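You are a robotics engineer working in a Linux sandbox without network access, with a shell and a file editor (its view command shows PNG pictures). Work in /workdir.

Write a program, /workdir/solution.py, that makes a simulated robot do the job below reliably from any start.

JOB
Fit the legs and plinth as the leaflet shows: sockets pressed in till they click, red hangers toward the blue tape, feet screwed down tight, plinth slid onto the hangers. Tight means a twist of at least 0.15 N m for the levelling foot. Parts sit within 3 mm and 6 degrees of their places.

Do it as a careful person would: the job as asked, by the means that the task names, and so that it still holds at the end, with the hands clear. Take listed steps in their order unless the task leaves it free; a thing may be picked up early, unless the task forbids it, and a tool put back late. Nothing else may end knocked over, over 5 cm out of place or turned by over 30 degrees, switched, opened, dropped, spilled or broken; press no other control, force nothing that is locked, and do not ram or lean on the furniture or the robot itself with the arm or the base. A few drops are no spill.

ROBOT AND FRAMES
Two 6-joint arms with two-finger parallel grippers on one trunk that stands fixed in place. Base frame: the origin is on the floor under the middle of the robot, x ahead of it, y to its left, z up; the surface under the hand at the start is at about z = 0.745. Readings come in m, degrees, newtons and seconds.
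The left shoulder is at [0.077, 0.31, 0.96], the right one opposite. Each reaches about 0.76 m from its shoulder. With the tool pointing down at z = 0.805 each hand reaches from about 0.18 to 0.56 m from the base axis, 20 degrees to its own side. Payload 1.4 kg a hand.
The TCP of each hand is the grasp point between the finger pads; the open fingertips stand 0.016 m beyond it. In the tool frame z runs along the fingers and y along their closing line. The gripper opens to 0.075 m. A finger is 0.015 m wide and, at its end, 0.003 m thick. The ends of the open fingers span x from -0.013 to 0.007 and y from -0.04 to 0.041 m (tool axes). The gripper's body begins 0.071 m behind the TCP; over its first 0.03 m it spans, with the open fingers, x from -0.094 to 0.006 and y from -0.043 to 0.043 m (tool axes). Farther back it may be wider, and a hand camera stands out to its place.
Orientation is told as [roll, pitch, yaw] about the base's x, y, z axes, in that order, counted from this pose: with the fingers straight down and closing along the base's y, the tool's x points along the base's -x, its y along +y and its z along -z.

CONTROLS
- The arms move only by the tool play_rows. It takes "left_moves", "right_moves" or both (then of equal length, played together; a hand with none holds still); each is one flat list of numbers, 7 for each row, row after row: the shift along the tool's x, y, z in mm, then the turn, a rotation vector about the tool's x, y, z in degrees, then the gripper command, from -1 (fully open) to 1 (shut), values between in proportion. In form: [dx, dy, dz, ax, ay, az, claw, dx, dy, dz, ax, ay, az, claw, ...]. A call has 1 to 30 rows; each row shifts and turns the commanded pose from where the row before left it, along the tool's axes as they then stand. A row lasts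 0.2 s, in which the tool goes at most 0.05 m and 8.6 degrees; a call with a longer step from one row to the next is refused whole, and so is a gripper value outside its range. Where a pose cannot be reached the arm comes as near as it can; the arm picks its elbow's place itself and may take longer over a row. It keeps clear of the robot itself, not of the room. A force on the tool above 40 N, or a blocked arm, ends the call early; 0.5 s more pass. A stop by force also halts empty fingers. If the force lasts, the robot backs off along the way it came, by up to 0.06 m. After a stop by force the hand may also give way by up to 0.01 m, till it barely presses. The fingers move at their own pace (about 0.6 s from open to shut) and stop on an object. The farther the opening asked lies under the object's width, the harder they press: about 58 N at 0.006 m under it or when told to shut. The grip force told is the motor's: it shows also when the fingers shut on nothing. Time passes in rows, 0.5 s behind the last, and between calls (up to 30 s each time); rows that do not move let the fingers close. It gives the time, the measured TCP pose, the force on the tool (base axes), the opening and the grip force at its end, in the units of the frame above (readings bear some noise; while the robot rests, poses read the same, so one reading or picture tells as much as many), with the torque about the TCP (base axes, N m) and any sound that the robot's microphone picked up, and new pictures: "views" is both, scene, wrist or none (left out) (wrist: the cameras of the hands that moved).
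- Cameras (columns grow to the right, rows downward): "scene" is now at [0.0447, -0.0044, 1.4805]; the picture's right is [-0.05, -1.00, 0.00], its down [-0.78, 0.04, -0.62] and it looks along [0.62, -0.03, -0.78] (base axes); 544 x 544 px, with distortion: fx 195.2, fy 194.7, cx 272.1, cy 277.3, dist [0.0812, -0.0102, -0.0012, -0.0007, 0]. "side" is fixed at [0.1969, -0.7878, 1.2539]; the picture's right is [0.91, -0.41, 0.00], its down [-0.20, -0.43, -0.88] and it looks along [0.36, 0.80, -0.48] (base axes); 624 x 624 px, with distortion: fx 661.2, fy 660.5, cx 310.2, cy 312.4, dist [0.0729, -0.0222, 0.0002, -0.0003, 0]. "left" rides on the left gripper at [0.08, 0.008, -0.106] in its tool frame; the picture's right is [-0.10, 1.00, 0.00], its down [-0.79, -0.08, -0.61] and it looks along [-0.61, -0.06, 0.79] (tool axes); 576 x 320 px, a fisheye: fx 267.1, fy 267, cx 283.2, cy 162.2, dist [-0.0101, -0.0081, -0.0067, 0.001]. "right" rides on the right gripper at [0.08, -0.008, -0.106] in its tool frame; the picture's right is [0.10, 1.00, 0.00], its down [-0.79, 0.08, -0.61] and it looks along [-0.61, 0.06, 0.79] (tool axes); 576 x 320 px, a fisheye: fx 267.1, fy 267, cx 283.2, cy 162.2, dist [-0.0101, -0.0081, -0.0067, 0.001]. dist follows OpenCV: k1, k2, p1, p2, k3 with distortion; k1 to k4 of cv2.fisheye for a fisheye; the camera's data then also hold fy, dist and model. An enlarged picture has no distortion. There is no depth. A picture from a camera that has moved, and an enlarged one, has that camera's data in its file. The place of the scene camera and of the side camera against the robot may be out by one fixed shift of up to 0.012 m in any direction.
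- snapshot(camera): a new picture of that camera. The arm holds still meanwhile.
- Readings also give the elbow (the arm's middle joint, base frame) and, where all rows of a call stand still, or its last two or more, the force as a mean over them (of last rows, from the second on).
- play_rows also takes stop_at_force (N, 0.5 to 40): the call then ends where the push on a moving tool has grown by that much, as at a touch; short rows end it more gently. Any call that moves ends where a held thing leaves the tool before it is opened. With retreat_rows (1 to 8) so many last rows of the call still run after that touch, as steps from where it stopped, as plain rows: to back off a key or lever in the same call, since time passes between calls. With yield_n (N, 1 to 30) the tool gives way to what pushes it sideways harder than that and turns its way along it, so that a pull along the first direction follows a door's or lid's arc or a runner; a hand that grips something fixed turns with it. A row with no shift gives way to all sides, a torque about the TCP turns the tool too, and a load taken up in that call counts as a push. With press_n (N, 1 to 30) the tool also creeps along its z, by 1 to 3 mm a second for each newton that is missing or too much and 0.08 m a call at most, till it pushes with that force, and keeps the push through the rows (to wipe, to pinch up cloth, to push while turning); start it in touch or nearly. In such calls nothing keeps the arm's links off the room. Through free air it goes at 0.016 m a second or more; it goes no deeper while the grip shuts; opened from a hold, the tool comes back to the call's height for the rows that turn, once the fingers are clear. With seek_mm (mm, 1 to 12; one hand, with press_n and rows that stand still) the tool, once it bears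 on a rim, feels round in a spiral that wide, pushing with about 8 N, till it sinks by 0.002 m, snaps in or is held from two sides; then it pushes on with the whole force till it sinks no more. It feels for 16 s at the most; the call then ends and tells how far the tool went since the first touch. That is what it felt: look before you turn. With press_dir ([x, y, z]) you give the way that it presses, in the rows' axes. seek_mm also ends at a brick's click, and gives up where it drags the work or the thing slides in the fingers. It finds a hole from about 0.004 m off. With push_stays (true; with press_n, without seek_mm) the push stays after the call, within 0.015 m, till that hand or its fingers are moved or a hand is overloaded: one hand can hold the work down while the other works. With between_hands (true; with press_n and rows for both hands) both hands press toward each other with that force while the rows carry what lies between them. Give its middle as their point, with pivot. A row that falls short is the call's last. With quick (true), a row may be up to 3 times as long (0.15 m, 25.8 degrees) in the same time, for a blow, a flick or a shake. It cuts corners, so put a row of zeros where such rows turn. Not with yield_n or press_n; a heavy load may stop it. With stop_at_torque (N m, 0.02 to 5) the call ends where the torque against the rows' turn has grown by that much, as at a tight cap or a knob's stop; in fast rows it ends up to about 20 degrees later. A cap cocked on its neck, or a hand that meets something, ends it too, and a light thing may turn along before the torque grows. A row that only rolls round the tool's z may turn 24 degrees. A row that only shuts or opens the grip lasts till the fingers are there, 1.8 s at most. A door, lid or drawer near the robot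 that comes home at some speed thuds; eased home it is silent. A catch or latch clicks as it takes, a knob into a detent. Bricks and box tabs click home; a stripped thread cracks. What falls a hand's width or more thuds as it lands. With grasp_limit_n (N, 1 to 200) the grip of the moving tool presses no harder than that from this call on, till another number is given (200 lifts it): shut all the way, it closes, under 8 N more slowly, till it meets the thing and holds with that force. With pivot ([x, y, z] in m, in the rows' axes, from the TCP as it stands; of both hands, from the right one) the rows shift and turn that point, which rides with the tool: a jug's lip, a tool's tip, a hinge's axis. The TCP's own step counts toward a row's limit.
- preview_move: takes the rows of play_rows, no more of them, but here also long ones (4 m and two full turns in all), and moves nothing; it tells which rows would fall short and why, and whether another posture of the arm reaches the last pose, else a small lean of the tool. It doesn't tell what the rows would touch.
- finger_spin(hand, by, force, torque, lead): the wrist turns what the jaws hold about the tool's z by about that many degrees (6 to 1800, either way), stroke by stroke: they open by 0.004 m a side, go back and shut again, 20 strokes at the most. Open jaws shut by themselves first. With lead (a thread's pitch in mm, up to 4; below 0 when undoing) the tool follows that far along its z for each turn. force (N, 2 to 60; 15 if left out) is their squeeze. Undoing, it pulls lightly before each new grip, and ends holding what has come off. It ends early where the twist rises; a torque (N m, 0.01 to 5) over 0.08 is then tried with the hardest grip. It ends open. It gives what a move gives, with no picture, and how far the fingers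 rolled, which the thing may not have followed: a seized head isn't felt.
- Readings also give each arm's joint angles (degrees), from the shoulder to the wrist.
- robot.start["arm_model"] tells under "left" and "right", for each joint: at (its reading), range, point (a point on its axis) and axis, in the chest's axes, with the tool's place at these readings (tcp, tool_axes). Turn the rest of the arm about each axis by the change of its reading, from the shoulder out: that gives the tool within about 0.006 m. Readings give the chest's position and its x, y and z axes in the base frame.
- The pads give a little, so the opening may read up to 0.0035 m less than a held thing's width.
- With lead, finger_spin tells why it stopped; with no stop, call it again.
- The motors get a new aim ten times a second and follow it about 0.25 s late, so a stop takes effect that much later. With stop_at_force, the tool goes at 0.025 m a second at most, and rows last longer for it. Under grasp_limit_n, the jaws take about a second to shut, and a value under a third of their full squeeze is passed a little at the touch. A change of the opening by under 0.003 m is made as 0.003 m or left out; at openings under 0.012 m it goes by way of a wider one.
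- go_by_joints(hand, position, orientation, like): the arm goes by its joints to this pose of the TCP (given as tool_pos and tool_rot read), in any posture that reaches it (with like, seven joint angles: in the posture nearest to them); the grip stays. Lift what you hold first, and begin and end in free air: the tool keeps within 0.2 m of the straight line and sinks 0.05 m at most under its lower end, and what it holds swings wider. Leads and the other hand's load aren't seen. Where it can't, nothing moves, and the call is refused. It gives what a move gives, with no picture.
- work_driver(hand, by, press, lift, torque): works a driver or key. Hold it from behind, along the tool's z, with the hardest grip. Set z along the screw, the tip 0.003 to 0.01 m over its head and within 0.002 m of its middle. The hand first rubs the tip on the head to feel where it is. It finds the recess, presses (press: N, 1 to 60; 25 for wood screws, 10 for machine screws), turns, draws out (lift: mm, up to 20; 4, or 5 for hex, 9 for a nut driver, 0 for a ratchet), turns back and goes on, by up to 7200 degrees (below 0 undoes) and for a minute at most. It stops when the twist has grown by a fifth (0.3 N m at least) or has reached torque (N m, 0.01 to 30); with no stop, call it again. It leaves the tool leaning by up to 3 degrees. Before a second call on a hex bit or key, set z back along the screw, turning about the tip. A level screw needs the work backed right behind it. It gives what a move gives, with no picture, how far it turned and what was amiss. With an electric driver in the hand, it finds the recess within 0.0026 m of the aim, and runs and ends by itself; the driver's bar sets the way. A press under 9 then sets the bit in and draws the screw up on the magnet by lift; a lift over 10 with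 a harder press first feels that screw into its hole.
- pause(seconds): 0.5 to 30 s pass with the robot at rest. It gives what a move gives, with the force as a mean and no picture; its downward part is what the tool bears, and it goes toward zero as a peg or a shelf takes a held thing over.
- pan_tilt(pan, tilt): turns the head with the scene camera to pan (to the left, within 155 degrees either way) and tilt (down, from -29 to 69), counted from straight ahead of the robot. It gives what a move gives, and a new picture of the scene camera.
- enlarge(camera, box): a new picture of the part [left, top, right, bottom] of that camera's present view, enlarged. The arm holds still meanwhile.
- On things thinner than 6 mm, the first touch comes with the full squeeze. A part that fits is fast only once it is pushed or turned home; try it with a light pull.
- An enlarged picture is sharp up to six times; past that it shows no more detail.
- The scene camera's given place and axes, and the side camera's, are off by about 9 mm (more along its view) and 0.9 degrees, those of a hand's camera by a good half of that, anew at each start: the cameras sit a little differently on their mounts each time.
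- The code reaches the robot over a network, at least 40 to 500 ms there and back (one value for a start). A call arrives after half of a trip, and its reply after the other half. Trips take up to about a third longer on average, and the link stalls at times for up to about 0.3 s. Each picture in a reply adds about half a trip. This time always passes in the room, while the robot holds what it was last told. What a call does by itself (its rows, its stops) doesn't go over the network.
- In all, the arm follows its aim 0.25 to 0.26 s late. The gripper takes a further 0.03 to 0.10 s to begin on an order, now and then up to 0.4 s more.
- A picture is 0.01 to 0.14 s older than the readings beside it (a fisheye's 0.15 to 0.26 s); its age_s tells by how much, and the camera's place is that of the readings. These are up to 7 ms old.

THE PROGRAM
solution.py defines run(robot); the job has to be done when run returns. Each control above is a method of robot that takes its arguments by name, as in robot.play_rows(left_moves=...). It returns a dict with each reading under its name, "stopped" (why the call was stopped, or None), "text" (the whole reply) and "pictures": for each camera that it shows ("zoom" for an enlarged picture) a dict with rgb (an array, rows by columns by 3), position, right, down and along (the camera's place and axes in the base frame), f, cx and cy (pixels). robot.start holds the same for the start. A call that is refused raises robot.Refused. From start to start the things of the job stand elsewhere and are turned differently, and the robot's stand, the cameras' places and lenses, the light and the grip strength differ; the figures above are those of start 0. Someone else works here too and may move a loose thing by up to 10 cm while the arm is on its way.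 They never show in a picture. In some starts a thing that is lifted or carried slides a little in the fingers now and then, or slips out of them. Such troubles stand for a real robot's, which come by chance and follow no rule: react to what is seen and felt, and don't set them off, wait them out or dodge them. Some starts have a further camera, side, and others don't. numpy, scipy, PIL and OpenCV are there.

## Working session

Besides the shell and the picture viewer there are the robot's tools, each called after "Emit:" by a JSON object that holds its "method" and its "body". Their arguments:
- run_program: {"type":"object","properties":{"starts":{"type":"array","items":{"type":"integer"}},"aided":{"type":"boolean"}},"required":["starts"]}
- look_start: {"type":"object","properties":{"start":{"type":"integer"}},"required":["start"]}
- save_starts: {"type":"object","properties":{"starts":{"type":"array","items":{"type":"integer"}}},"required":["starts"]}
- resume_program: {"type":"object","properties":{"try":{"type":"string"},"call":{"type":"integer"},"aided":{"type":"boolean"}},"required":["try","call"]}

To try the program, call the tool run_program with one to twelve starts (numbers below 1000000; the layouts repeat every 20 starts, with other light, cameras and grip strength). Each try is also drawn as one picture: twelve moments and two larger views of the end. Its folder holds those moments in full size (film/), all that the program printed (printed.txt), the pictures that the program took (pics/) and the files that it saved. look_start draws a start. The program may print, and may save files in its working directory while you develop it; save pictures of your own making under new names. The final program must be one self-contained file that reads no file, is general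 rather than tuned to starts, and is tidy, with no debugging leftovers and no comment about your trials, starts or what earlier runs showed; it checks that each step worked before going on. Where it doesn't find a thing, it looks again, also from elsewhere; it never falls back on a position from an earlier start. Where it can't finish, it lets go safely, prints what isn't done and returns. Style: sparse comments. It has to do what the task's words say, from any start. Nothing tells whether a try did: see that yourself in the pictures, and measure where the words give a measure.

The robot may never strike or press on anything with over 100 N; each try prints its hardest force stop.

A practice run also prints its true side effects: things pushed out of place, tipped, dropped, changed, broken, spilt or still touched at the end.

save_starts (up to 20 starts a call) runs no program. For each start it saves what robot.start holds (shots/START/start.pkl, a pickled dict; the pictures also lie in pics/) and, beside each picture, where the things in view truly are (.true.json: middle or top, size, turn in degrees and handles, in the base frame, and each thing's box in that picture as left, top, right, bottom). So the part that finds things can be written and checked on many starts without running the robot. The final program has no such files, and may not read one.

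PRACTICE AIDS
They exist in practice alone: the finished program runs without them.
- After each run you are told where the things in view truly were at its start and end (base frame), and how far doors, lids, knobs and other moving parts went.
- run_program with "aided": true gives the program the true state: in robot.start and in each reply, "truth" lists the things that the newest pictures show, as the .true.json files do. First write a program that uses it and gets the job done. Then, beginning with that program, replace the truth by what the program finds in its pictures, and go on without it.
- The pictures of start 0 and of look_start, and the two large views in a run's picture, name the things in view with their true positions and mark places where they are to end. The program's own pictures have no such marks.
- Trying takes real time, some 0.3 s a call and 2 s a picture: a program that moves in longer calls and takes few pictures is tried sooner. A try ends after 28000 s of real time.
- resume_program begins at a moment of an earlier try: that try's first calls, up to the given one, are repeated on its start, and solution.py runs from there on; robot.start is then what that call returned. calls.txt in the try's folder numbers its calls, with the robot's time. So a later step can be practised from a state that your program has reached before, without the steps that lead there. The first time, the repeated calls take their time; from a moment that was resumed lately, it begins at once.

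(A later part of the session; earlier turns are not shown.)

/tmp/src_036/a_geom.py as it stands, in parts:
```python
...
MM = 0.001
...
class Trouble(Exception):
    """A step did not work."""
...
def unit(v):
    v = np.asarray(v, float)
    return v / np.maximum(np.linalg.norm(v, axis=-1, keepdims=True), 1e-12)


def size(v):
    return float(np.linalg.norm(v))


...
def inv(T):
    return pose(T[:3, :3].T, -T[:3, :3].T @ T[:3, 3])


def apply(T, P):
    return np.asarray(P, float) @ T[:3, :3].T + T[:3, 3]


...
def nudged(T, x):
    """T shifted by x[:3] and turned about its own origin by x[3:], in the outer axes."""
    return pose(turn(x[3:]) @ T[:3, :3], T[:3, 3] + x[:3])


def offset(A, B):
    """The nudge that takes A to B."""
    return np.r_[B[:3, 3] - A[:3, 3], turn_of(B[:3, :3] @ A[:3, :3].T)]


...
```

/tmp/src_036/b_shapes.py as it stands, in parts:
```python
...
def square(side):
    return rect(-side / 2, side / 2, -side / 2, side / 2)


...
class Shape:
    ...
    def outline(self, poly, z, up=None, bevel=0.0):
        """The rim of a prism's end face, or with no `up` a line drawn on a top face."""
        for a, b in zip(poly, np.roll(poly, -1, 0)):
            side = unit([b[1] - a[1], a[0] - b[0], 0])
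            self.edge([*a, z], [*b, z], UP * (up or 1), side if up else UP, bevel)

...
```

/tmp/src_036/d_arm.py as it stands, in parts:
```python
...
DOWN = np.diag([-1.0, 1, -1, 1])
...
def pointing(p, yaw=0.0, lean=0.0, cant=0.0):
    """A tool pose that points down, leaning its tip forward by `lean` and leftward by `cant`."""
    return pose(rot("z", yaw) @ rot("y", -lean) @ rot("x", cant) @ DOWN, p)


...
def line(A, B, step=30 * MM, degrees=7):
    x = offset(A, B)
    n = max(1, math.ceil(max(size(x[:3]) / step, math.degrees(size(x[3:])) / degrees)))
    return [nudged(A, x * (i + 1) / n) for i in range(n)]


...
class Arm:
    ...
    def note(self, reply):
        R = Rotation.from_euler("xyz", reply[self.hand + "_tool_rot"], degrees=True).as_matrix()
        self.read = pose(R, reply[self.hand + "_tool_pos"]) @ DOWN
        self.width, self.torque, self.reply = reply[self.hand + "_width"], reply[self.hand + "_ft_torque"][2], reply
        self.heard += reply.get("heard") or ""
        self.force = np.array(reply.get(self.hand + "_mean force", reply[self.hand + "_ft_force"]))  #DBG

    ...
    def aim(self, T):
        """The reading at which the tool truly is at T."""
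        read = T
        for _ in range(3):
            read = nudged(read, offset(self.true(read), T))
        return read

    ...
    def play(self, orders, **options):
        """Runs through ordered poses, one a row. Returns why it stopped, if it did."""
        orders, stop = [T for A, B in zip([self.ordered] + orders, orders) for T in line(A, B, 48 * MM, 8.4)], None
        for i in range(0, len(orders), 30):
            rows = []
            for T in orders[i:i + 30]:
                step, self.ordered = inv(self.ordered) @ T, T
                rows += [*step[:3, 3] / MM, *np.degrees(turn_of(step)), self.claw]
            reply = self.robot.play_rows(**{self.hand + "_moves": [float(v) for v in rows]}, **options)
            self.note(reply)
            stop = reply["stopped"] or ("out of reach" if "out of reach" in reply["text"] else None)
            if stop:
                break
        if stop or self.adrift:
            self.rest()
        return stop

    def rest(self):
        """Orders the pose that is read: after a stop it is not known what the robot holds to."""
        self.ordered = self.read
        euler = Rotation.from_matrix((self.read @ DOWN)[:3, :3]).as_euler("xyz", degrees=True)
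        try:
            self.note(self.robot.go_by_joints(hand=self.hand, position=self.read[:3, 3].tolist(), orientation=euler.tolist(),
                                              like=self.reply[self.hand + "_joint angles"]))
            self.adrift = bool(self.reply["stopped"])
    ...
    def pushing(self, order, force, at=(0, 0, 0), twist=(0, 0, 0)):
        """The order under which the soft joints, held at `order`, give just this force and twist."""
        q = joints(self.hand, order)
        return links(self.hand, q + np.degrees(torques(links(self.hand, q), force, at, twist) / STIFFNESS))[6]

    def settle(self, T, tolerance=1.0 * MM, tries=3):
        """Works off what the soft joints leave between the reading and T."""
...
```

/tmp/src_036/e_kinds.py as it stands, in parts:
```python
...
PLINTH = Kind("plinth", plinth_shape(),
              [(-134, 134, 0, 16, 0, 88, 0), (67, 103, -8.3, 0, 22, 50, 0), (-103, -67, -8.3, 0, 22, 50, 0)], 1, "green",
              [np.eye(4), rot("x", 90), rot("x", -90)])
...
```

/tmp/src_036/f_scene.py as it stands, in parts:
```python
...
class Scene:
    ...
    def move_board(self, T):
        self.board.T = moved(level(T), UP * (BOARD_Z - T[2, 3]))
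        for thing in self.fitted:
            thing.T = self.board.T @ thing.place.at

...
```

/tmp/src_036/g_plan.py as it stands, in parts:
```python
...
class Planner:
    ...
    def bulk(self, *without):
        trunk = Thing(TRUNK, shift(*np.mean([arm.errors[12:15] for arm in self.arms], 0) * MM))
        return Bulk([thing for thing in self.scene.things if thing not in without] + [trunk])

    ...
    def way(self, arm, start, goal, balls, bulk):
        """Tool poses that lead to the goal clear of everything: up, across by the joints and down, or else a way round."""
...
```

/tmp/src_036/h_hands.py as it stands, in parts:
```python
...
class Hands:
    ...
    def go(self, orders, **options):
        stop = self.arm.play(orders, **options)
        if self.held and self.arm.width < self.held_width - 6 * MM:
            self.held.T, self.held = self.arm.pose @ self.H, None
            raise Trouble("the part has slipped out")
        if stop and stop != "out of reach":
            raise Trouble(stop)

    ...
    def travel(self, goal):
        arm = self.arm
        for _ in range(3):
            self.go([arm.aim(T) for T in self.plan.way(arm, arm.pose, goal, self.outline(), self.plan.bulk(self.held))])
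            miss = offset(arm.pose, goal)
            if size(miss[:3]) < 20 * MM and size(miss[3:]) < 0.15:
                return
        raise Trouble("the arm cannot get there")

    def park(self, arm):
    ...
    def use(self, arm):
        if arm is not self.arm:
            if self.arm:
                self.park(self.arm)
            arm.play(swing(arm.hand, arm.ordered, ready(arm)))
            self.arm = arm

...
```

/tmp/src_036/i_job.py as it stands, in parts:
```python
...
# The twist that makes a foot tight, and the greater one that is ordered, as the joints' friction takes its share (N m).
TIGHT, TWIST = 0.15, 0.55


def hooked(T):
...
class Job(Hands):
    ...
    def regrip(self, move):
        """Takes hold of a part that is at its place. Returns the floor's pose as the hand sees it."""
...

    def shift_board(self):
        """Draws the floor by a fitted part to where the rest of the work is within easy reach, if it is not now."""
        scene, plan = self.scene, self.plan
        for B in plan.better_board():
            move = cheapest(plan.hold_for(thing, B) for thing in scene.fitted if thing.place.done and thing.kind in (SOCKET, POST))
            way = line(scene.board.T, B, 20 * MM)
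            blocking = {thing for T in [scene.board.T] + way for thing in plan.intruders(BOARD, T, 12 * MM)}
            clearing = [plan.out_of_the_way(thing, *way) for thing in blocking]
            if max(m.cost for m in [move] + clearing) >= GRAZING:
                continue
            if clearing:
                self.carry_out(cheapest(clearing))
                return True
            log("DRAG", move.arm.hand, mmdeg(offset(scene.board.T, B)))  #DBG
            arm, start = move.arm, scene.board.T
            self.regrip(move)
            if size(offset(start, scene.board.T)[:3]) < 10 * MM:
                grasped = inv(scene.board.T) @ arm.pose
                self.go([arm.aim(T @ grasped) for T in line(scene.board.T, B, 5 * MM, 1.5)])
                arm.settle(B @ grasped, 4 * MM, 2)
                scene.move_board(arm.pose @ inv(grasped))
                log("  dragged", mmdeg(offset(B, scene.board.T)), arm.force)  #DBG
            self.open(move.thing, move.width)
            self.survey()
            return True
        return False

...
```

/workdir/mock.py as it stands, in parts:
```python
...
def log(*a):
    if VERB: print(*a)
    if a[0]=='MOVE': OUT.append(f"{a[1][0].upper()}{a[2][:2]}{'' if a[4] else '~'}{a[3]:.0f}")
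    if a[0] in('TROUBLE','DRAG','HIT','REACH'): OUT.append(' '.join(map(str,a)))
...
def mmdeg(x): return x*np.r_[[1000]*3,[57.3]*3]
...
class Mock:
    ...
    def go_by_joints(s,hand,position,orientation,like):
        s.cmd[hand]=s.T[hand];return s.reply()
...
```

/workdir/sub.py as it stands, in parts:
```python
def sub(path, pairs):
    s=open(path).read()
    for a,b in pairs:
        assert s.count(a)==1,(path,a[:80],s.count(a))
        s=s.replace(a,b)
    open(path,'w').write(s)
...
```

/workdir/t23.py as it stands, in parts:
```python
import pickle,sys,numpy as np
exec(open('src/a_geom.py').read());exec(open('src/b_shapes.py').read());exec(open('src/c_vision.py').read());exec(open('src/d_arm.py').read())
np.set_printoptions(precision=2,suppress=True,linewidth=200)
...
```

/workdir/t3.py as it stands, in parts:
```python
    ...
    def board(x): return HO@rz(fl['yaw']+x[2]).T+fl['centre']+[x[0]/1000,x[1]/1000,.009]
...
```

```bash
cd /workdir && cat > /tmp/p1.py <<'EOF'
from sub import *
sub('src/d_arm.py',[('''        if stop or self.adrift:
            self.rest()
        return stop

    def rest(self):
        """Orders the pose that is read: after a stop it is not known what the robot holds to."""
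        self.ordered = self.read
        euler = Rotation.from_matrix((self.read @ DOWN)[:3, :3]).as_euler("xyz", degrees=True)
        try:
            self.note(self.robot.go_by_joints(hand=self.hand, position=self.read[:3, 3].tolist(), orientation=euler.tolist(),
''','''        if stop or self.adrift:
            self.anchor(self.read)
        return stop

    def anchor(self, order):
        """Orders a pose outright. Rows are only steps, and after a stop it is not known what the robot holds to."""
        self.ordered = order
        euler = Rotation.from_matrix((order @ DOWN)[:3, :3]).as_euler("xyz", degrees=True)
        try:
            self.note(self.robot.go_by_joints(hand=self.hand, position=order[:3, 3].tolist(), orientation=euler.tolist(),
''')])
sub('src/h_hands.py',[('''        arm = self.arm
        for _ in range(3):
            self.go([arm.aim(T) for T in self.plan.way(arm, arm.pose, goal, self.outline(), self.plan.bulk(self.held))])
            miss = offset(arm.pose, goal)
            if size(miss[:3]) < 20 * MM and size(miss[3:]) < 0.15:
                return
        raise Trouble("the arm cannot get there")
''','''        arm, sag = self.arm, 22 * MM if self.held and self.held.kind is PLINTH else 11 * MM
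        for tolerance in sag + np.array([0, 10, 10]) * MM:
            self.go([arm.aim(T) for T in self.plan.way(arm, arm.pose, goal, self.outline(), self.plan.bulk(self.held))])
            miss = offset(arm.pose, goal)
            if size(miss[:3]) < tolerance and size(miss[3:]) < 7 * tolerance:
                return
            arm.anchor(arm.ordered)
            log("  travel missed", mmdeg(miss), "then", mmdeg(offset(arm.pose, goal)))  #DBG
        raise Trouble("the arm cannot get there")
''')])
sub('src/i_job.py',[('''TIGHT, TWIST = 0.15, 0.55
''','''TIGHT, TWIST = 0.15, 0.55
FLOOR_FRICTION = 4.0
'''),('''    def shift_board(self):
''','''    def drag(self, goal):
        """Slides the floor by the gripped part. Its friction is ordered as a force, lest the soft wrist lever the part up."""
        arm, start = self.arm, self.scene.board.T
        grasped, under = inv(start) @ arm.pose, [(x, y, 0) for x, y in square(0.2)]
        pulls = np.array([unit(way) for way in apply(goal, under) - apply(start, under)]) * FLOOR_FRICTION / len(under)

        def order(B, share):
            twist = np.cross(apply(B, under) - (B @ grasped)[:3, 3], pulls).sum(0)
            return arm.pushing(arm.aim(B @ grasped), pulls.sum(0) * share, twist=twist * share)

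        self.go([order(start, share) for share in (0.3, 0.6, 0.9)] + [order(B, 1) for B in line(start, goal, 4 * MM, 1.2)]
                + [order(goal, share) for share in (1, 1, 1, 0.6, 0.3, 0)])
        self.scene.move_board(arm.pose @ inv(grasped))
        log("  dragged", mmdeg(offset(goal, self.scene.board.T)), mmdeg(offset(goal @ grasped, arm.pose)), arm.force)  #DBG

    def shift_board(self):
'''),('''            arm, start = move.arm, scene.board.T
            self.regrip(move)
            if size(offset(start, scene.board.T)[:3]) < 10 * MM:
                grasped = inv(scene.board.T) @ arm.pose
                self.go([arm.aim(T @ grasped) for T in line(scene.board.T, B, 5 * MM, 1.5)])
                arm.settle(B @ grasped, 4 * MM, 2)
                scene.move_board(arm.pose @ inv(grasped))
                log("  dragged", mmdeg(offset(B, scene.board.T)), arm.force)  #DBG
''','''            start = scene.board.T
            self.regrip(move)
            if size(offset(start, scene.board.T)[:3]) < 10 * MM:
                self.drag(B)
''')])
EOF
python3 /tmp/p1.py; grep -n "\.rest(" src/*.py; sed -n 20,30p src/a_geom.py; grep -n "def move_board" -A12 src/f_scene.py; grep -n "def rect" -A3 src/b_shapes.py; (timeout 500 python3 mock.py 8 3 & timeout 500 python3 mock.py 1 14; wait) 2>&1 | cut -c1-400
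```

```text
# ---------------------------------------------------------------- poses

def unit(v):
    v = np.asarray(v, float)
    return v / np.maximum(np.linalg.norm(v, axis=-1, keepdims=True), 1e-12)


def size(v):
    return float(np.linalg.norm(v))


141:    def move_board(self, T):
142-        self.board.T = moved(level(T), UP * (BOARD_Z - T[2, 3]))
143-        for thing in self.fitted:
144-            thing.T = self.board.T @ thing.place.at
145-
146-    def assembly(self, without=None):
147-        """The floor with all that is fitted to it, as one shape."""
148-        whole = Shape(0)
149-        whole.add(BOARD.shape, np.eye(4))
150-        for thing in self.fitted:
151-            if thing is not without:
152-                whole.add(thing.kind.shape, thing.place.at)
153-        return whole.done()
3:def rect(x0, x1, y0, y1):
4-    return np.array([[x0, y0], [x1, y0], [x1, y1], [x0, y1]], float)
5-
6-
8 28s sim 1444 calls 861 pics 245 done 15: Lso1 Lso4 Lpo~0 Rfo~1 Rfo~2 DRAG right [-80. -40.   0.   0.   0.   0.] Lso2 Lso~9 Rso1 Lpo~8 Rpo0 Lpo1 Lpo4 Lpo2 Rha2 Rha4 Rfo0 Rfo4 Rfo0 Rfo~129 Rfo1 Rpl3
1 35s sim 1498 calls 915 pics 257 done 15: Lso1 Lso~9 Rso1 Rha~1 DRAG right [-80.  20.   0.   0.   0. -20.] Lso~8 Rso1 Lso9 Lpo8 Lpo~8 Rpo0 Lpo5 Lpo~39 Lpo~18 Rpo0 Rha~21 Lha12 Rha3 Rfo18 Rfo2 Rfo6 Rfo1 Rpl12
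3 25s sim 1328 calls 803 pics 237 done 15: Lso0 Lso1 Rpo~0 Rfo~1 DRAG right [-80. -40.   0.   0.   0.  20.] Lso1 Lso12 Rpo0 Lpo0 Lpo3 Lpo0 Rha8 Rha~19 Rha3 Rfo0 Rfo2 Rfo0 Rfo0 Rpl2
14 32s sim 1488 calls 897 pics 253 done 15: Rso1 Lso~10 Rso1 Rfo~0 Rha~1 Rfo~2 DRAG right [-80. -40.   0.   0.   0.   0.] Lso12 Lso~10 Rso1 Rpo11 Lpo12 Lpo~13 Rpo0 Lpo~16 Rpo0 Rha2 Rha~11 Rha4 Rfo1 Rfo3 Rfo0 Rfo9 Rpl~15 Rpl2
```

```bash
cd /workdir && python3 - <<'EOF'
from sub import *
sub('src/i_job.py',[("np.array([unit(way) for way in apply(goal, under) - apply(start, under)]) * FLOOR","unit(apply(goal, under) - apply(start, under)) * FLOOR")])
EOF
cat > exp/e22.py <<'EOF'

LIMIT=900
def show(tag):
    r=CUR['r'].snapshot(camera='scene');T=[t for t in r.get('truth',[]) if ('socket' in t['name'] and t['centre'][2]>.778) or 'floor' in t['name']]
    log('TRUTH',tag,[(t['name'][-6:],t['centre'],t['tilt']) for t in T])
_drag=Job.drag
def _drag2(job,goal):
    show('before');_drag(job,goal);show('after');CUR['dragged']=True
Job.drag=_drag2
_shift=Job.shift_board
def _shift2(job):
    r=_shift(job)
    if CUR.get('dragged'):
        show('surveyed');arm=job.arms[1];job.use(arm)
        arm.ordered=nudged(arm.ordered,np.r_[-.015,.012,-.019,0,0.02,0.03])
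        goal=pointing((.33,-.1,.95),20,15);job.travel(goal);log('TRAVEL',mmdeg(offset(goal,arm.pose)))
        raise SystemExit('tested')
    return r
Job.shift_board=_shift2
EOF
./build.sh exp/dev.py exp/e22.py
```

```text
(no output)
```

Emit:
{"method": "run_program", "body": {"starts": [688,214,210,201], "aided": true}}

```text
start 688: the program ran to its end; ended at 363 s after 183 calls; force stops 0; side effects: none; picture: runs/043_start688/film.png
truly, at the start (base frame, m): upturned unit floor middle [0.458, -0.034, 0.765], turned -89.0 degrees; square leg post middle [0.399, 0.173, 0.793], turned -80.0 degrees; square leg post middle [0.295, 0.03, 0.793], turned -25.0 degrees; square leg post middle [0.565, 0.246, 0.793], turned -55.0 degrees; square leg post middle [0.521, 0.248, 0.793], turned -86.0 degrees; plinth hanger middle [0.297, -0.35, 0.762], turned -58.0 degrees; plinth hanger middle [0.386, -0.296, 0.762], turned 8.0 degrees; short plinth middle [0.45, -0.415, 0.798], turned -179.0 degrees; knock in leg socket middle [0.427, 0.39, 0.768], turned -33.0 degrees; knock in leg socket middle [0.417, 0.282, 0.773], turned -25.0 degrees; knock in leg socket middle [0.279, 0.312, 0.768], turned 84.0 degrees; knock in leg socket middle [0.538, 0.383, 0.768], turned -100.0 degrees; levelling foot middle [0.499, -0.225, 0.769], turned 12.0 degrees; levelling foot middle [0.586, -0.316, 0.768], turned -152.0 degrees; levelling foot middle [0.293, -0.238, 0.768], turned 57.0 degrees; levelling foot middle [0.459, -0.29, 0.769], turned -9.0 degrees
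truly, at the end (base frame, m): upturned unit floor middle [0.371, -0.077, 0.765], turned -89.0 degrees; square leg post middle [0.399, 0.173, 0.793], turned -80.0 degrees; square leg post middle [0.311, 0.44, 0.784], turned 91.0 degrees; square leg post middle [0.565, 0.246, 0.793], turned -55.0 degrees; square leg post middle [0.521, 0.248, 0.793], turned -86.0 degrees; plinth hanger middle [0.297, -0.35, 0.762], turned -58.0 degrees; plinth hanger middle [0.386, -0.296, 0.762], turned 8.0 degrees; short plinth middle [0.45, -0.415, 0.798], turned -179.0 degrees; knock in leg socket middle [0.298, -0.164, 0.782], turned -179.0 degrees; knock in leg socket middle [0.295, 0.006, 0.783], turned -89.0 degrees; knock in leg socket middle [0.279, 0.312, 0.768], turned 84.0 degrees; knock in leg socket middle [0.538, 0.383, 0.768], turned -100.0 degrees; levelling foot middle [0.383, -0.361, 0.768], turned 102.0 degrees; levelling foot middle [0.585, -0.316, 0.768], turned -152.0 degrees; levelling foot middle [0.445, -0.361, 0.768], turned 118.0 degrees; levelling foot middle [0.459, -0.29, 0.769], turned -9.0 degrees

start 214: the program ran to its end; ended at 395 s after 190 calls; force stops 0; side effects: none; picture: runs/043_start214/film.png
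truly, at the start (base frame, m): upturned unit floor middle [0.515, -0.095, 0.765], turned -89.0 degrees; square leg post middle [0.493, 0.176, 0.793], turned 114.0 degrees; square leg post middle [0.415, 0.157, 0.793], turned 6.0 degrees; square leg post middle [0.401, 0.381, 0.758], turned -179.0 degrees; square leg post middle [0.621, 0.078, 0.793], turned -122.0 degrees; plinth hanger middle [0.348, -0.108, 0.762], turned 166.0 degrees; plinth hanger middle [0.43, -0.392, 0.762], turned -52.0 degrees; short plinth middle [0.584, -0.507, 0.798], turned 19.0 degrees; knock in leg socket middle [0.557, 0.31, 0.772], turned 110.0 degrees; knock in leg socket middle [0.346, 0.102, 0.768], turned -179.0 degrees; knock in leg socket middle [0.599, 0.18, 0.772], turned -114.0 degrees; knock in leg socket middle [0.361, 0.339, 0.768], turned -84.0 degrees; levelling foot middle [0.329, -0.301, 0.759], turned -89.0 degrees; levelling foot middle [0.634, -0.405, 0.769], turned 179.0 degrees; levelling foot middle [0.522, -0.295, 0.769], turned -89.0 degrees; levelling foot middle [0.499, -0.356, 0.769], turned 5.0 degrees
truly, at the end (base frame, m): upturned unit floor middle [0.425, -0.136, 0.765], turned -89.0 degrees; square leg post middle [0.493, 0.176, 0.793], turned 114.0 degrees; square leg post middle [0.415, 0.157, 0.793], turned 6.0 degrees; square leg post middle [0.401, 0.381, 0.758], turned -179.0 degrees; square leg post middle [0.621, 0.078, 0.793], turned -122.0 degrees; plinth hanger middle [0.381, -0.573, 0.753], turned -1.0 degrees; plinth hanger middle [0.43, -0.392, 0.762], turned -52.0 degrees; short plinth middle [0.584, -0.507, 0.798], turned 19.0 degrees; knock in leg socket middle [0.348, -0.053, 0.782], turned 91.0 degrees; knock in leg socket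 middle [0.352, -0.223, 0.783], turned 91.0 degrees; knock in leg socket middle [0.599, 0.18, 0.772], turned -114.0 degrees; knock in leg socket middle [0.361, 0.339, 0.768], turned -84.0 degrees; levelling foot middle [0.408, -0.335, 0.768], turned 1.0 degrees; levelling foot middle [0.634, -0.405, 0.769], turned 179.0 degrees; levelling foot middle [0.409, -0.453, 0.768], turned 16.0 degrees; levelling foot middle [0.499, -0.356, 0.769], turned 5.0 degrees

start 210: the program ran to its end; ended at 392 s after 198 calls; force stops 0; side effects: none; picture: runs/043_start210/film.png
truly, at the start (base frame, m): upturned unit floor middle [0.458, -0.012, 0.765], turned -89.0 degrees; square leg post middle [0.484, 0.444, 0.784], turned 122.0 degrees; square leg post middle [0.328, 0.44, 0.784], turned -74.0 degrees; square leg post middle [0.308, 0.3, 0.793], turned -4.0 degrees; square leg post middle [0.339, 0.259, 0.793], turned -78.0 degrees; plinth hanger middle [0.378, -0.195, 0.762], turned -142.0 degrees; plinth hanger middle [0.371, -0.268, 0.762], turned 111.0 degrees; short plinth middle [0.45, -0.393, 0.798], turned -179.0 degrees; knock in leg socket middle [0.573, 0.355, 0.772], turned -105.0 degrees; knock in leg socket middle [0.565, 0.245, 0.772], turned -13.0 degrees; knock in leg socket middle [0.458, 0.332, 0.772], turned 68.0 degrees; knock in leg socket middle [0.419, 0.178, 0.773], turned 57.0 degrees; levelling foot middle [0.562, -0.182, 0.769], turned -172.0 degrees; levelling foot middle [0.55, -0.253, 0.768], turned 45.0 degrees; levelling foot middle [0.467, -0.212, 0.769], turned -89.0 degrees; levelling foot middle [0.443, -0.313, 0.769], turned -86.0 degrees
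truly, at the end (base frame, m): upturned unit floor middle [0.374, -0.057, 0.765], turned -88.0 degrees; square leg post middle [0.484, 0.444, 0.784], turned 122.0 degrees; square leg post middle [0.328, 0.44, 0.784], turned -74.0 degrees; square leg post middle [0.308, 0.3, 0.793], turned -4.0 degrees; square leg post middle [0.339, 0.259, 0.793], turned -78.0 degrees; plinth hanger middle [0.327, -0.493, 0.753], turned 150.0 degrees; plinth hanger middle [0.371, -0.268, 0.762], turned 111.0 degrees; short plinth middle [0.45, -0.393, 0.798], turned -179.0 degrees; knock in leg socket middle [0.573, 0.355, 0.772], turned -105.0 degrees; knock in leg socket middle [0.565, 0.245, 0.772], turned -13.0 degrees; knock in leg socket middle [0.297, 0.026, 0.782], turned -88.0 degrees; knock in leg socket middle [0.302, -0.144, 0.783], turned -88.0 degrees; levelling foot middle [0.384, -0.341, 0.768], turned -24.0 degrees; levelling foot middle [0.55, -0.253, 0.768], turned 45.0 degrees; levelling foot middle [0.502, -0.338, 0.768], turned -29.0 degrees; levelling foot middle [0.443, -0.313, 0.769], turned -86.0 degrees

start 201: the program ran to its end; ended at 354 s after 201 calls; force stops 0; side effects: none; picture: runs/043_start201/film.png
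truly, at the start (base frame, m): upturned unit floor middle [0.565, -0.04, 0.765], turned -90.0 degrees; square leg post middle [0.604, 0.152, 0.793], turned 105.0 degrees; square leg post middle [0.409, 0.194, 0.793], turned -72.0 degrees; square leg post middle [0.397, 0.306, 0.793], turned 64.0 degrees; square leg post middle [0.766, 0.306, 0.758], turned 11.0 degrees; plinth hanger middle [0.4, -0.037, 0.762], turned -148.0 degrees; plinth hanger middle [0.502, -0.317, 0.762], turned -176.0 degrees; short plinth middle [0.55, -0.421, 0.798], turned -180.0 degrees; knock in leg socket middle [0.648, 0.328, 0.772], turned 7.0 degrees; knock in leg socket middle [0.519, 0.39, 0.768], turned 86.0 degrees; knock in leg socket middle [0.468, 0.27, 0.772], turned 117.0 degrees; knock in leg socket middle [0.513, 0.17, 0.773], turned 117.0 degrees; levelling foot middle [0.415, -0.233, 0.768], turned -171.0 degrees; levelling foot middle [0.686, -0.348, 0.768], turned -9.0 degrees; levelling foot middle [0.568, -0.277, 0.769], turned 39.0 degrees; levelling foot middle [0.577, -0.366, 0.768], turned -14.0 degrees
truly, at the end (base frame, m): upturned unit floor middle [0.481, -0.002, 0.765], turned -111.0 degrees; square leg post middle [0.604, 0.152, 0.793], turned 105.0 degrees; square leg post middle [0.409, 0.194, 0.793], turned -72.0 degrees; square leg post middle [0.397, 0.306, 0.793], turned 64.0 degrees; square leg post middle [0.766, 0.306, 0.758], turned 11.0 degrees; plinth hanger middle [0.425, -0.515, 0.753], turned -1.0 degrees; plinth hanger middle [0.502, -0.317, 0.762], turned -176.0 degrees; short plinth middle [0.55, -0.421, 0.798], turned -180.0 degrees; knock in leg socket middle [0.648, 0.328, 0.772], turned 7.0 degrees; knock in leg socket middle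 [0.441, 0.105, 0.782], turned -21.0 degrees; knock in leg socket middle [0.381, -0.055, 0.783], turned 159.0 degrees; knock in leg socket middle [0.421, 0.441, 0.763], turned 180.0 degrees; levelling foot middle [0.415, -0.233, 0.768], turned -171.0 degrees; levelling foot middle [0.686, -0.348, 0.768], turned -9.0 degrees; levelling foot middle [0.568, -0.277, 0.769], turned 39.0 degrees; levelling foot middle [0.577, -0.366, 0.768], turned -14.0 degrees
```

```bash
cd /workdir; for s in 688 214 210 201; do echo == $s; grep -E "TRUTH|DRAG|dragged|TRAVEL|travel|TROUBLE|END" runs/043_start$s/log.txt | cut -c1-260; done
```

```text
== 688
[153 300] DRAG right [-80. -40.   0.   0.   0.   0.]
[161 313] TRUTH before [(' floor', [0.457, -0.035, 0.765], 0), ('socket', [0.383, -0.122, 0.782], 1), ('socket', [0.381, 0.048, 0.783], 1)]
[163 320]   dragged [-6.5 -1.   0.   0.   0.   0.2] [-5.7  -1.05 -1.03 -0.49  1.21  0.2 ] [-0.2 -0.3  2.2]
[164 320] TRUTH after [(' floor', [0.371, -0.077, 0.765], 0), ('socket', [0.298, -0.164, 0.782], 0), ('socket', [0.295, 0.006, 0.782], 1)]
[179 330] TRUTH surveyed [(' floor', [0.371, -0.077, 0.765], 0), ('socket', [0.298, -0.164, 0.782], 0), ('socket', [0.295, 0.006, 0.783], 1)]
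[182 362]   travel missed [-21.31  14.16 -21.49  -0.03   1.31   2.06] then [-0.05  0.01  0.99  0.26 -0.1   0.1 ]
[183 363] TRAVEL [-0.05 -0.   -1.22 -0.3   0.19 -0.1 ]
[183 363] END real 504.35 cpu 115.34
== 214
[160 334] DRAG right [-80. -40.   0.   0.   0.   0.]
[168 347] TRUTH before [(' floor', [0.516, -0.095, 0.765], 0), ('socket', [0.44, -0.011, 0.782], 0), ('socket', [0.442, -0.181, 0.783], 1)]
[170 355]   dragged [-10.69  -2.64   0.     0.     0.     0.63] [-8.91 -3.12 -0.18 -0.68  1.86  0.63] [ 0.3  0.1 -0.3]
[171 355] TRUTH after [(' floor', [0.425, -0.136, 0.765], 0), ('socket', [0.348, -0.053, 0.782], 0), ('socket', [0.352, -0.223, 0.783], 1)]
[186 366] TRUTH surveyed [(' floor', [0.425, -0.136, 0.765], 0), ('socket', [0.348, -0.053, 0.782], 0), ('socket', [0.352, -0.223, 0.783], 1)]
[189 393]   travel missed [-20.44  14.51 -23.51  -0.17   0.96   1.67] then [-0.19  0.36  1.38  0.09 -0.3   0.02]
[190 394] TRAVEL [ 0.2  -0.27 -0.98 -0.24  0.14 -0.07]
[190 394] END real 505.04 cpu 85.13
== 210
[167 337] DRAG right [-80. -40.   0.   0.   0.   0.]
[176 351] TRUTH before [(' floor', [0.458, -0.012, 0.765], 0), ('socket', [0.382, 0.072, 0.782], 1), ('socket', [0.384, -0.098, 0.782], 0)]
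[178 359]   dragged [-5.98 -3.08  0.    0.    0.    0.74] [-4.42 -3.88  0.43 -0.3   1.07  0.74] [ 0.  -0.5  0.7]
[179 359] TRUTH after [(' floor', [0.374, -0.057, 0.765], 0), ('socket', [0.297, 0.026, 0.782], 1), ('socket', [0.302, -0.144, 0.783], 1)]
[194 370] TRUTH surveyed [(' floor', [0.374, -0.057, 0.765], 0), ('socket', [0.297, 0.026, 0.782], 1), ('socket', [0.302, -0.144, 0.783], 1)]
[197 390]   travel missed [-22.26  16.69 -20.58  -0.24   0.87   1.57] then [-0.14  0.23  0.74 -0.06 -0.31 -0.02]
[198 392] TRAVEL [ 0.44 -0.14 -0.88  0.13  0.12 -0.08]
[198 392] END real 511.68 cpu 76.58
== 201
[168 304] DRAG right [-80.  40.   0.   0.   0. -20.]
[179 323] TRUTH before [(' floor', [0.565, -0.038, 0.765], 0), ('socket', [0.49, 0.047, 0.782], 0), ('socket', [0.489, -0.123, 0.782], 0)]
[181 331]   dragged [-4.28 -1.92  0.    0.    0.   -0.23] [-4.15 -1.59  2.06  0.15  0.84 -0.23] [-1.8 -0.8 -0.2]
[182 331] TRUTH after [(' floor', [0.481, -0.002, 0.765], 0), ('socket', [0.441, 0.105, 0.782], 0), ('socket', [0.381, -0.055, 0.783], 1)]
[197 341] TRUTH surveyed [(' floor', [0.481, -0.002, 0.765], 0), ('socket', [0.441, 0.105, 0.782], 0), ('socket', [0.381, -0.055, 0.783], 1)]
[200 352]   travel missed [-18.82  13.2  -21.93  -0.14   0.74   1.51] then [-0.23 -0.24  1.25  0.21 -0.43  0.01]
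[201 354] TRAVEL [ 0.33  0.04 -1.58 -0.18  0.33 -0.01]
[201 354] END real 451.22 cpu 55.17
```

```bash
cd /workdir && sed -i 's/^FLOOR_FRICTION = 4.0$/# What it takes to slide the floor over its mat (N).\nFLOOR_FRICTION = 2.7/' src/i_job.py && ./final.sh && python3 /tmp/unused.py; awk 'length>132' solution.py; wc -l solution.py; md5sum solution.py; for d in runs/036_*; do echo $d $(stat -c '%y' $d/pics/000_left.png | cut -c12-19) $(stat -c '%y' $d/calls.txt | cut -c12-19) $(tail -1 $d/calls.txt); done; diff /tmp/final_036.py solution.py
```

```text
attrs never read set()
globals once []
undefined set()
2416 solution.py
190ae0e7e0d55804a8740f62a410baac  solution.py
runs/036_start520 00:00:00 00:00:00 1088 1797.2 s enlarge
runs/036_start541 00:00:00 00:00:00 1352 2360.0 s enlarge
runs/036_start562 00:00:00 00:00:00 1246 1918.5 s enlarge
runs/036_start583 00:00:00 00:00:00 741 1255.5 s play_rows
runs/036_start604 00:00:00 00:00:00 1141 2168.8 s enlarge
runs/036_start625 00:00:00 00:00:00 1261 2515.6 s enlarge
runs/036_start646 00:00:00 00:00:00 1123 2324.6 s enlarge
runs/036_start667 00:00:00 00:00:00 1114 1886.1 s enlarge
runs/036_start688 00:00:00 00:00:00 1198 2118.4 s enlarge
runs/036_start709 00:00:00 00:00:00 1066 1760.7 s enlarge
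695c695
<             self.rest()
---
>             self.anchor(self.read)
698,701c698,701
<     def rest(self):
<         """Orders the pose that is read: after a stop it is not known what the robot holds to."""
<         self.ordered = self.read
<         euler = Rotation.from_matrix((self.read @ DOWN)[:3, :3]).as_euler("xyz", degrees=True)
---
>     def anchor(self, order):
>         """Orders a pose outright. Rows are only steps, and after a stop it is not known what the robot holds to."""
>         self.ordered = order
>         euler = Rotation.from_matrix((order @ DOWN)[:3, :3]).as_euler("xyz", degrees=True)
703c703
<             self.note(self.robot.go_by_joints(hand=self.hand, position=self.read[:3, 3].tolist(), orientation=euler.tolist(),
---
>             self.note(self.robot.go_by_joints(hand=self.hand, position=order[:3, 3].tolist(), orientation=euler.tolist(),
1660,1661c1660,1661
<         arm = self.arm
<         for _ in range(3):
---
>         arm, sag = self.arm, 22 * MM if self.held and self.held.kind is PLINTH else 11 * MM
>         for tolerance in sag + np.array([0, 10, 10]) * MM:
1664c1664
<             if size(miss[:3]) < 20 * MM and size(miss[3:]) < 0.15:
---
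>             if size(miss[:3]) < tolerance and size(miss[3:]) < 7 * tolerance:
1665a1666
>             arm.anchor(arm.ordered)
1931a1933,1934
> # What it takes to slide the floor over its mat (N).
> FLOOR_FRICTION = 2.7
2286a2290,2303
>     def drag(self, goal):
>         """Slides the floor by the gripped part. Its friction is ordered as a force, lest the soft wrist lever the part up."""
>         arm, start = self.arm, self.scene.board.T
>         grasped, under = inv(start) @ arm.pose, [(x, y, 0) for x, y in square(0.2)]
>         pulls = unit(apply(goal, under) - apply(start, under)) * FLOOR_FRICTION / len(under)
> 
>         def order(B, share):
>             twist = np.cross(apply(B, under) - (B @ grasped)[:3, 3], pulls).sum(0)
>             return arm.pushing(arm.aim(B @ grasped), pulls.sum(0) * share, twist=twist * share)
> 
>         self.go([order(start, share) for share in (0.3, 0.6, 0.9)] + [order(B, 1) for B in line(start, goal, 4 * MM, 1.2)]
>                 + [order(goal, share) for share in (1, 1, 1, 0.6, 0.3, 0)])
>         self.scene.move_board(arm.pose @ inv(grasped))
> 
2300c2317
<             arm, start = move.arm, scene.board.T
---
>             start = scene.board.T
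2303,2306c2320
<                 grasped = inv(scene.board.T) @ arm.pose
<                 self.go([arm.aim(T @ grasped) for T in line(scene.board.T, B, 5 * MM, 1.5)])
<                 arm.settle(B @ grasped, 4 * MM, 2)
<                 scene.move_board(arm.pose @ inv(grasped))
---
>                 self.drag(B)
```

```bash
cd /workdir && cp solution.py /tmp/final_044.py && rm -rf /tmp/src_044 && cp -r src /tmp/src_044
```

```text
(no output)
```

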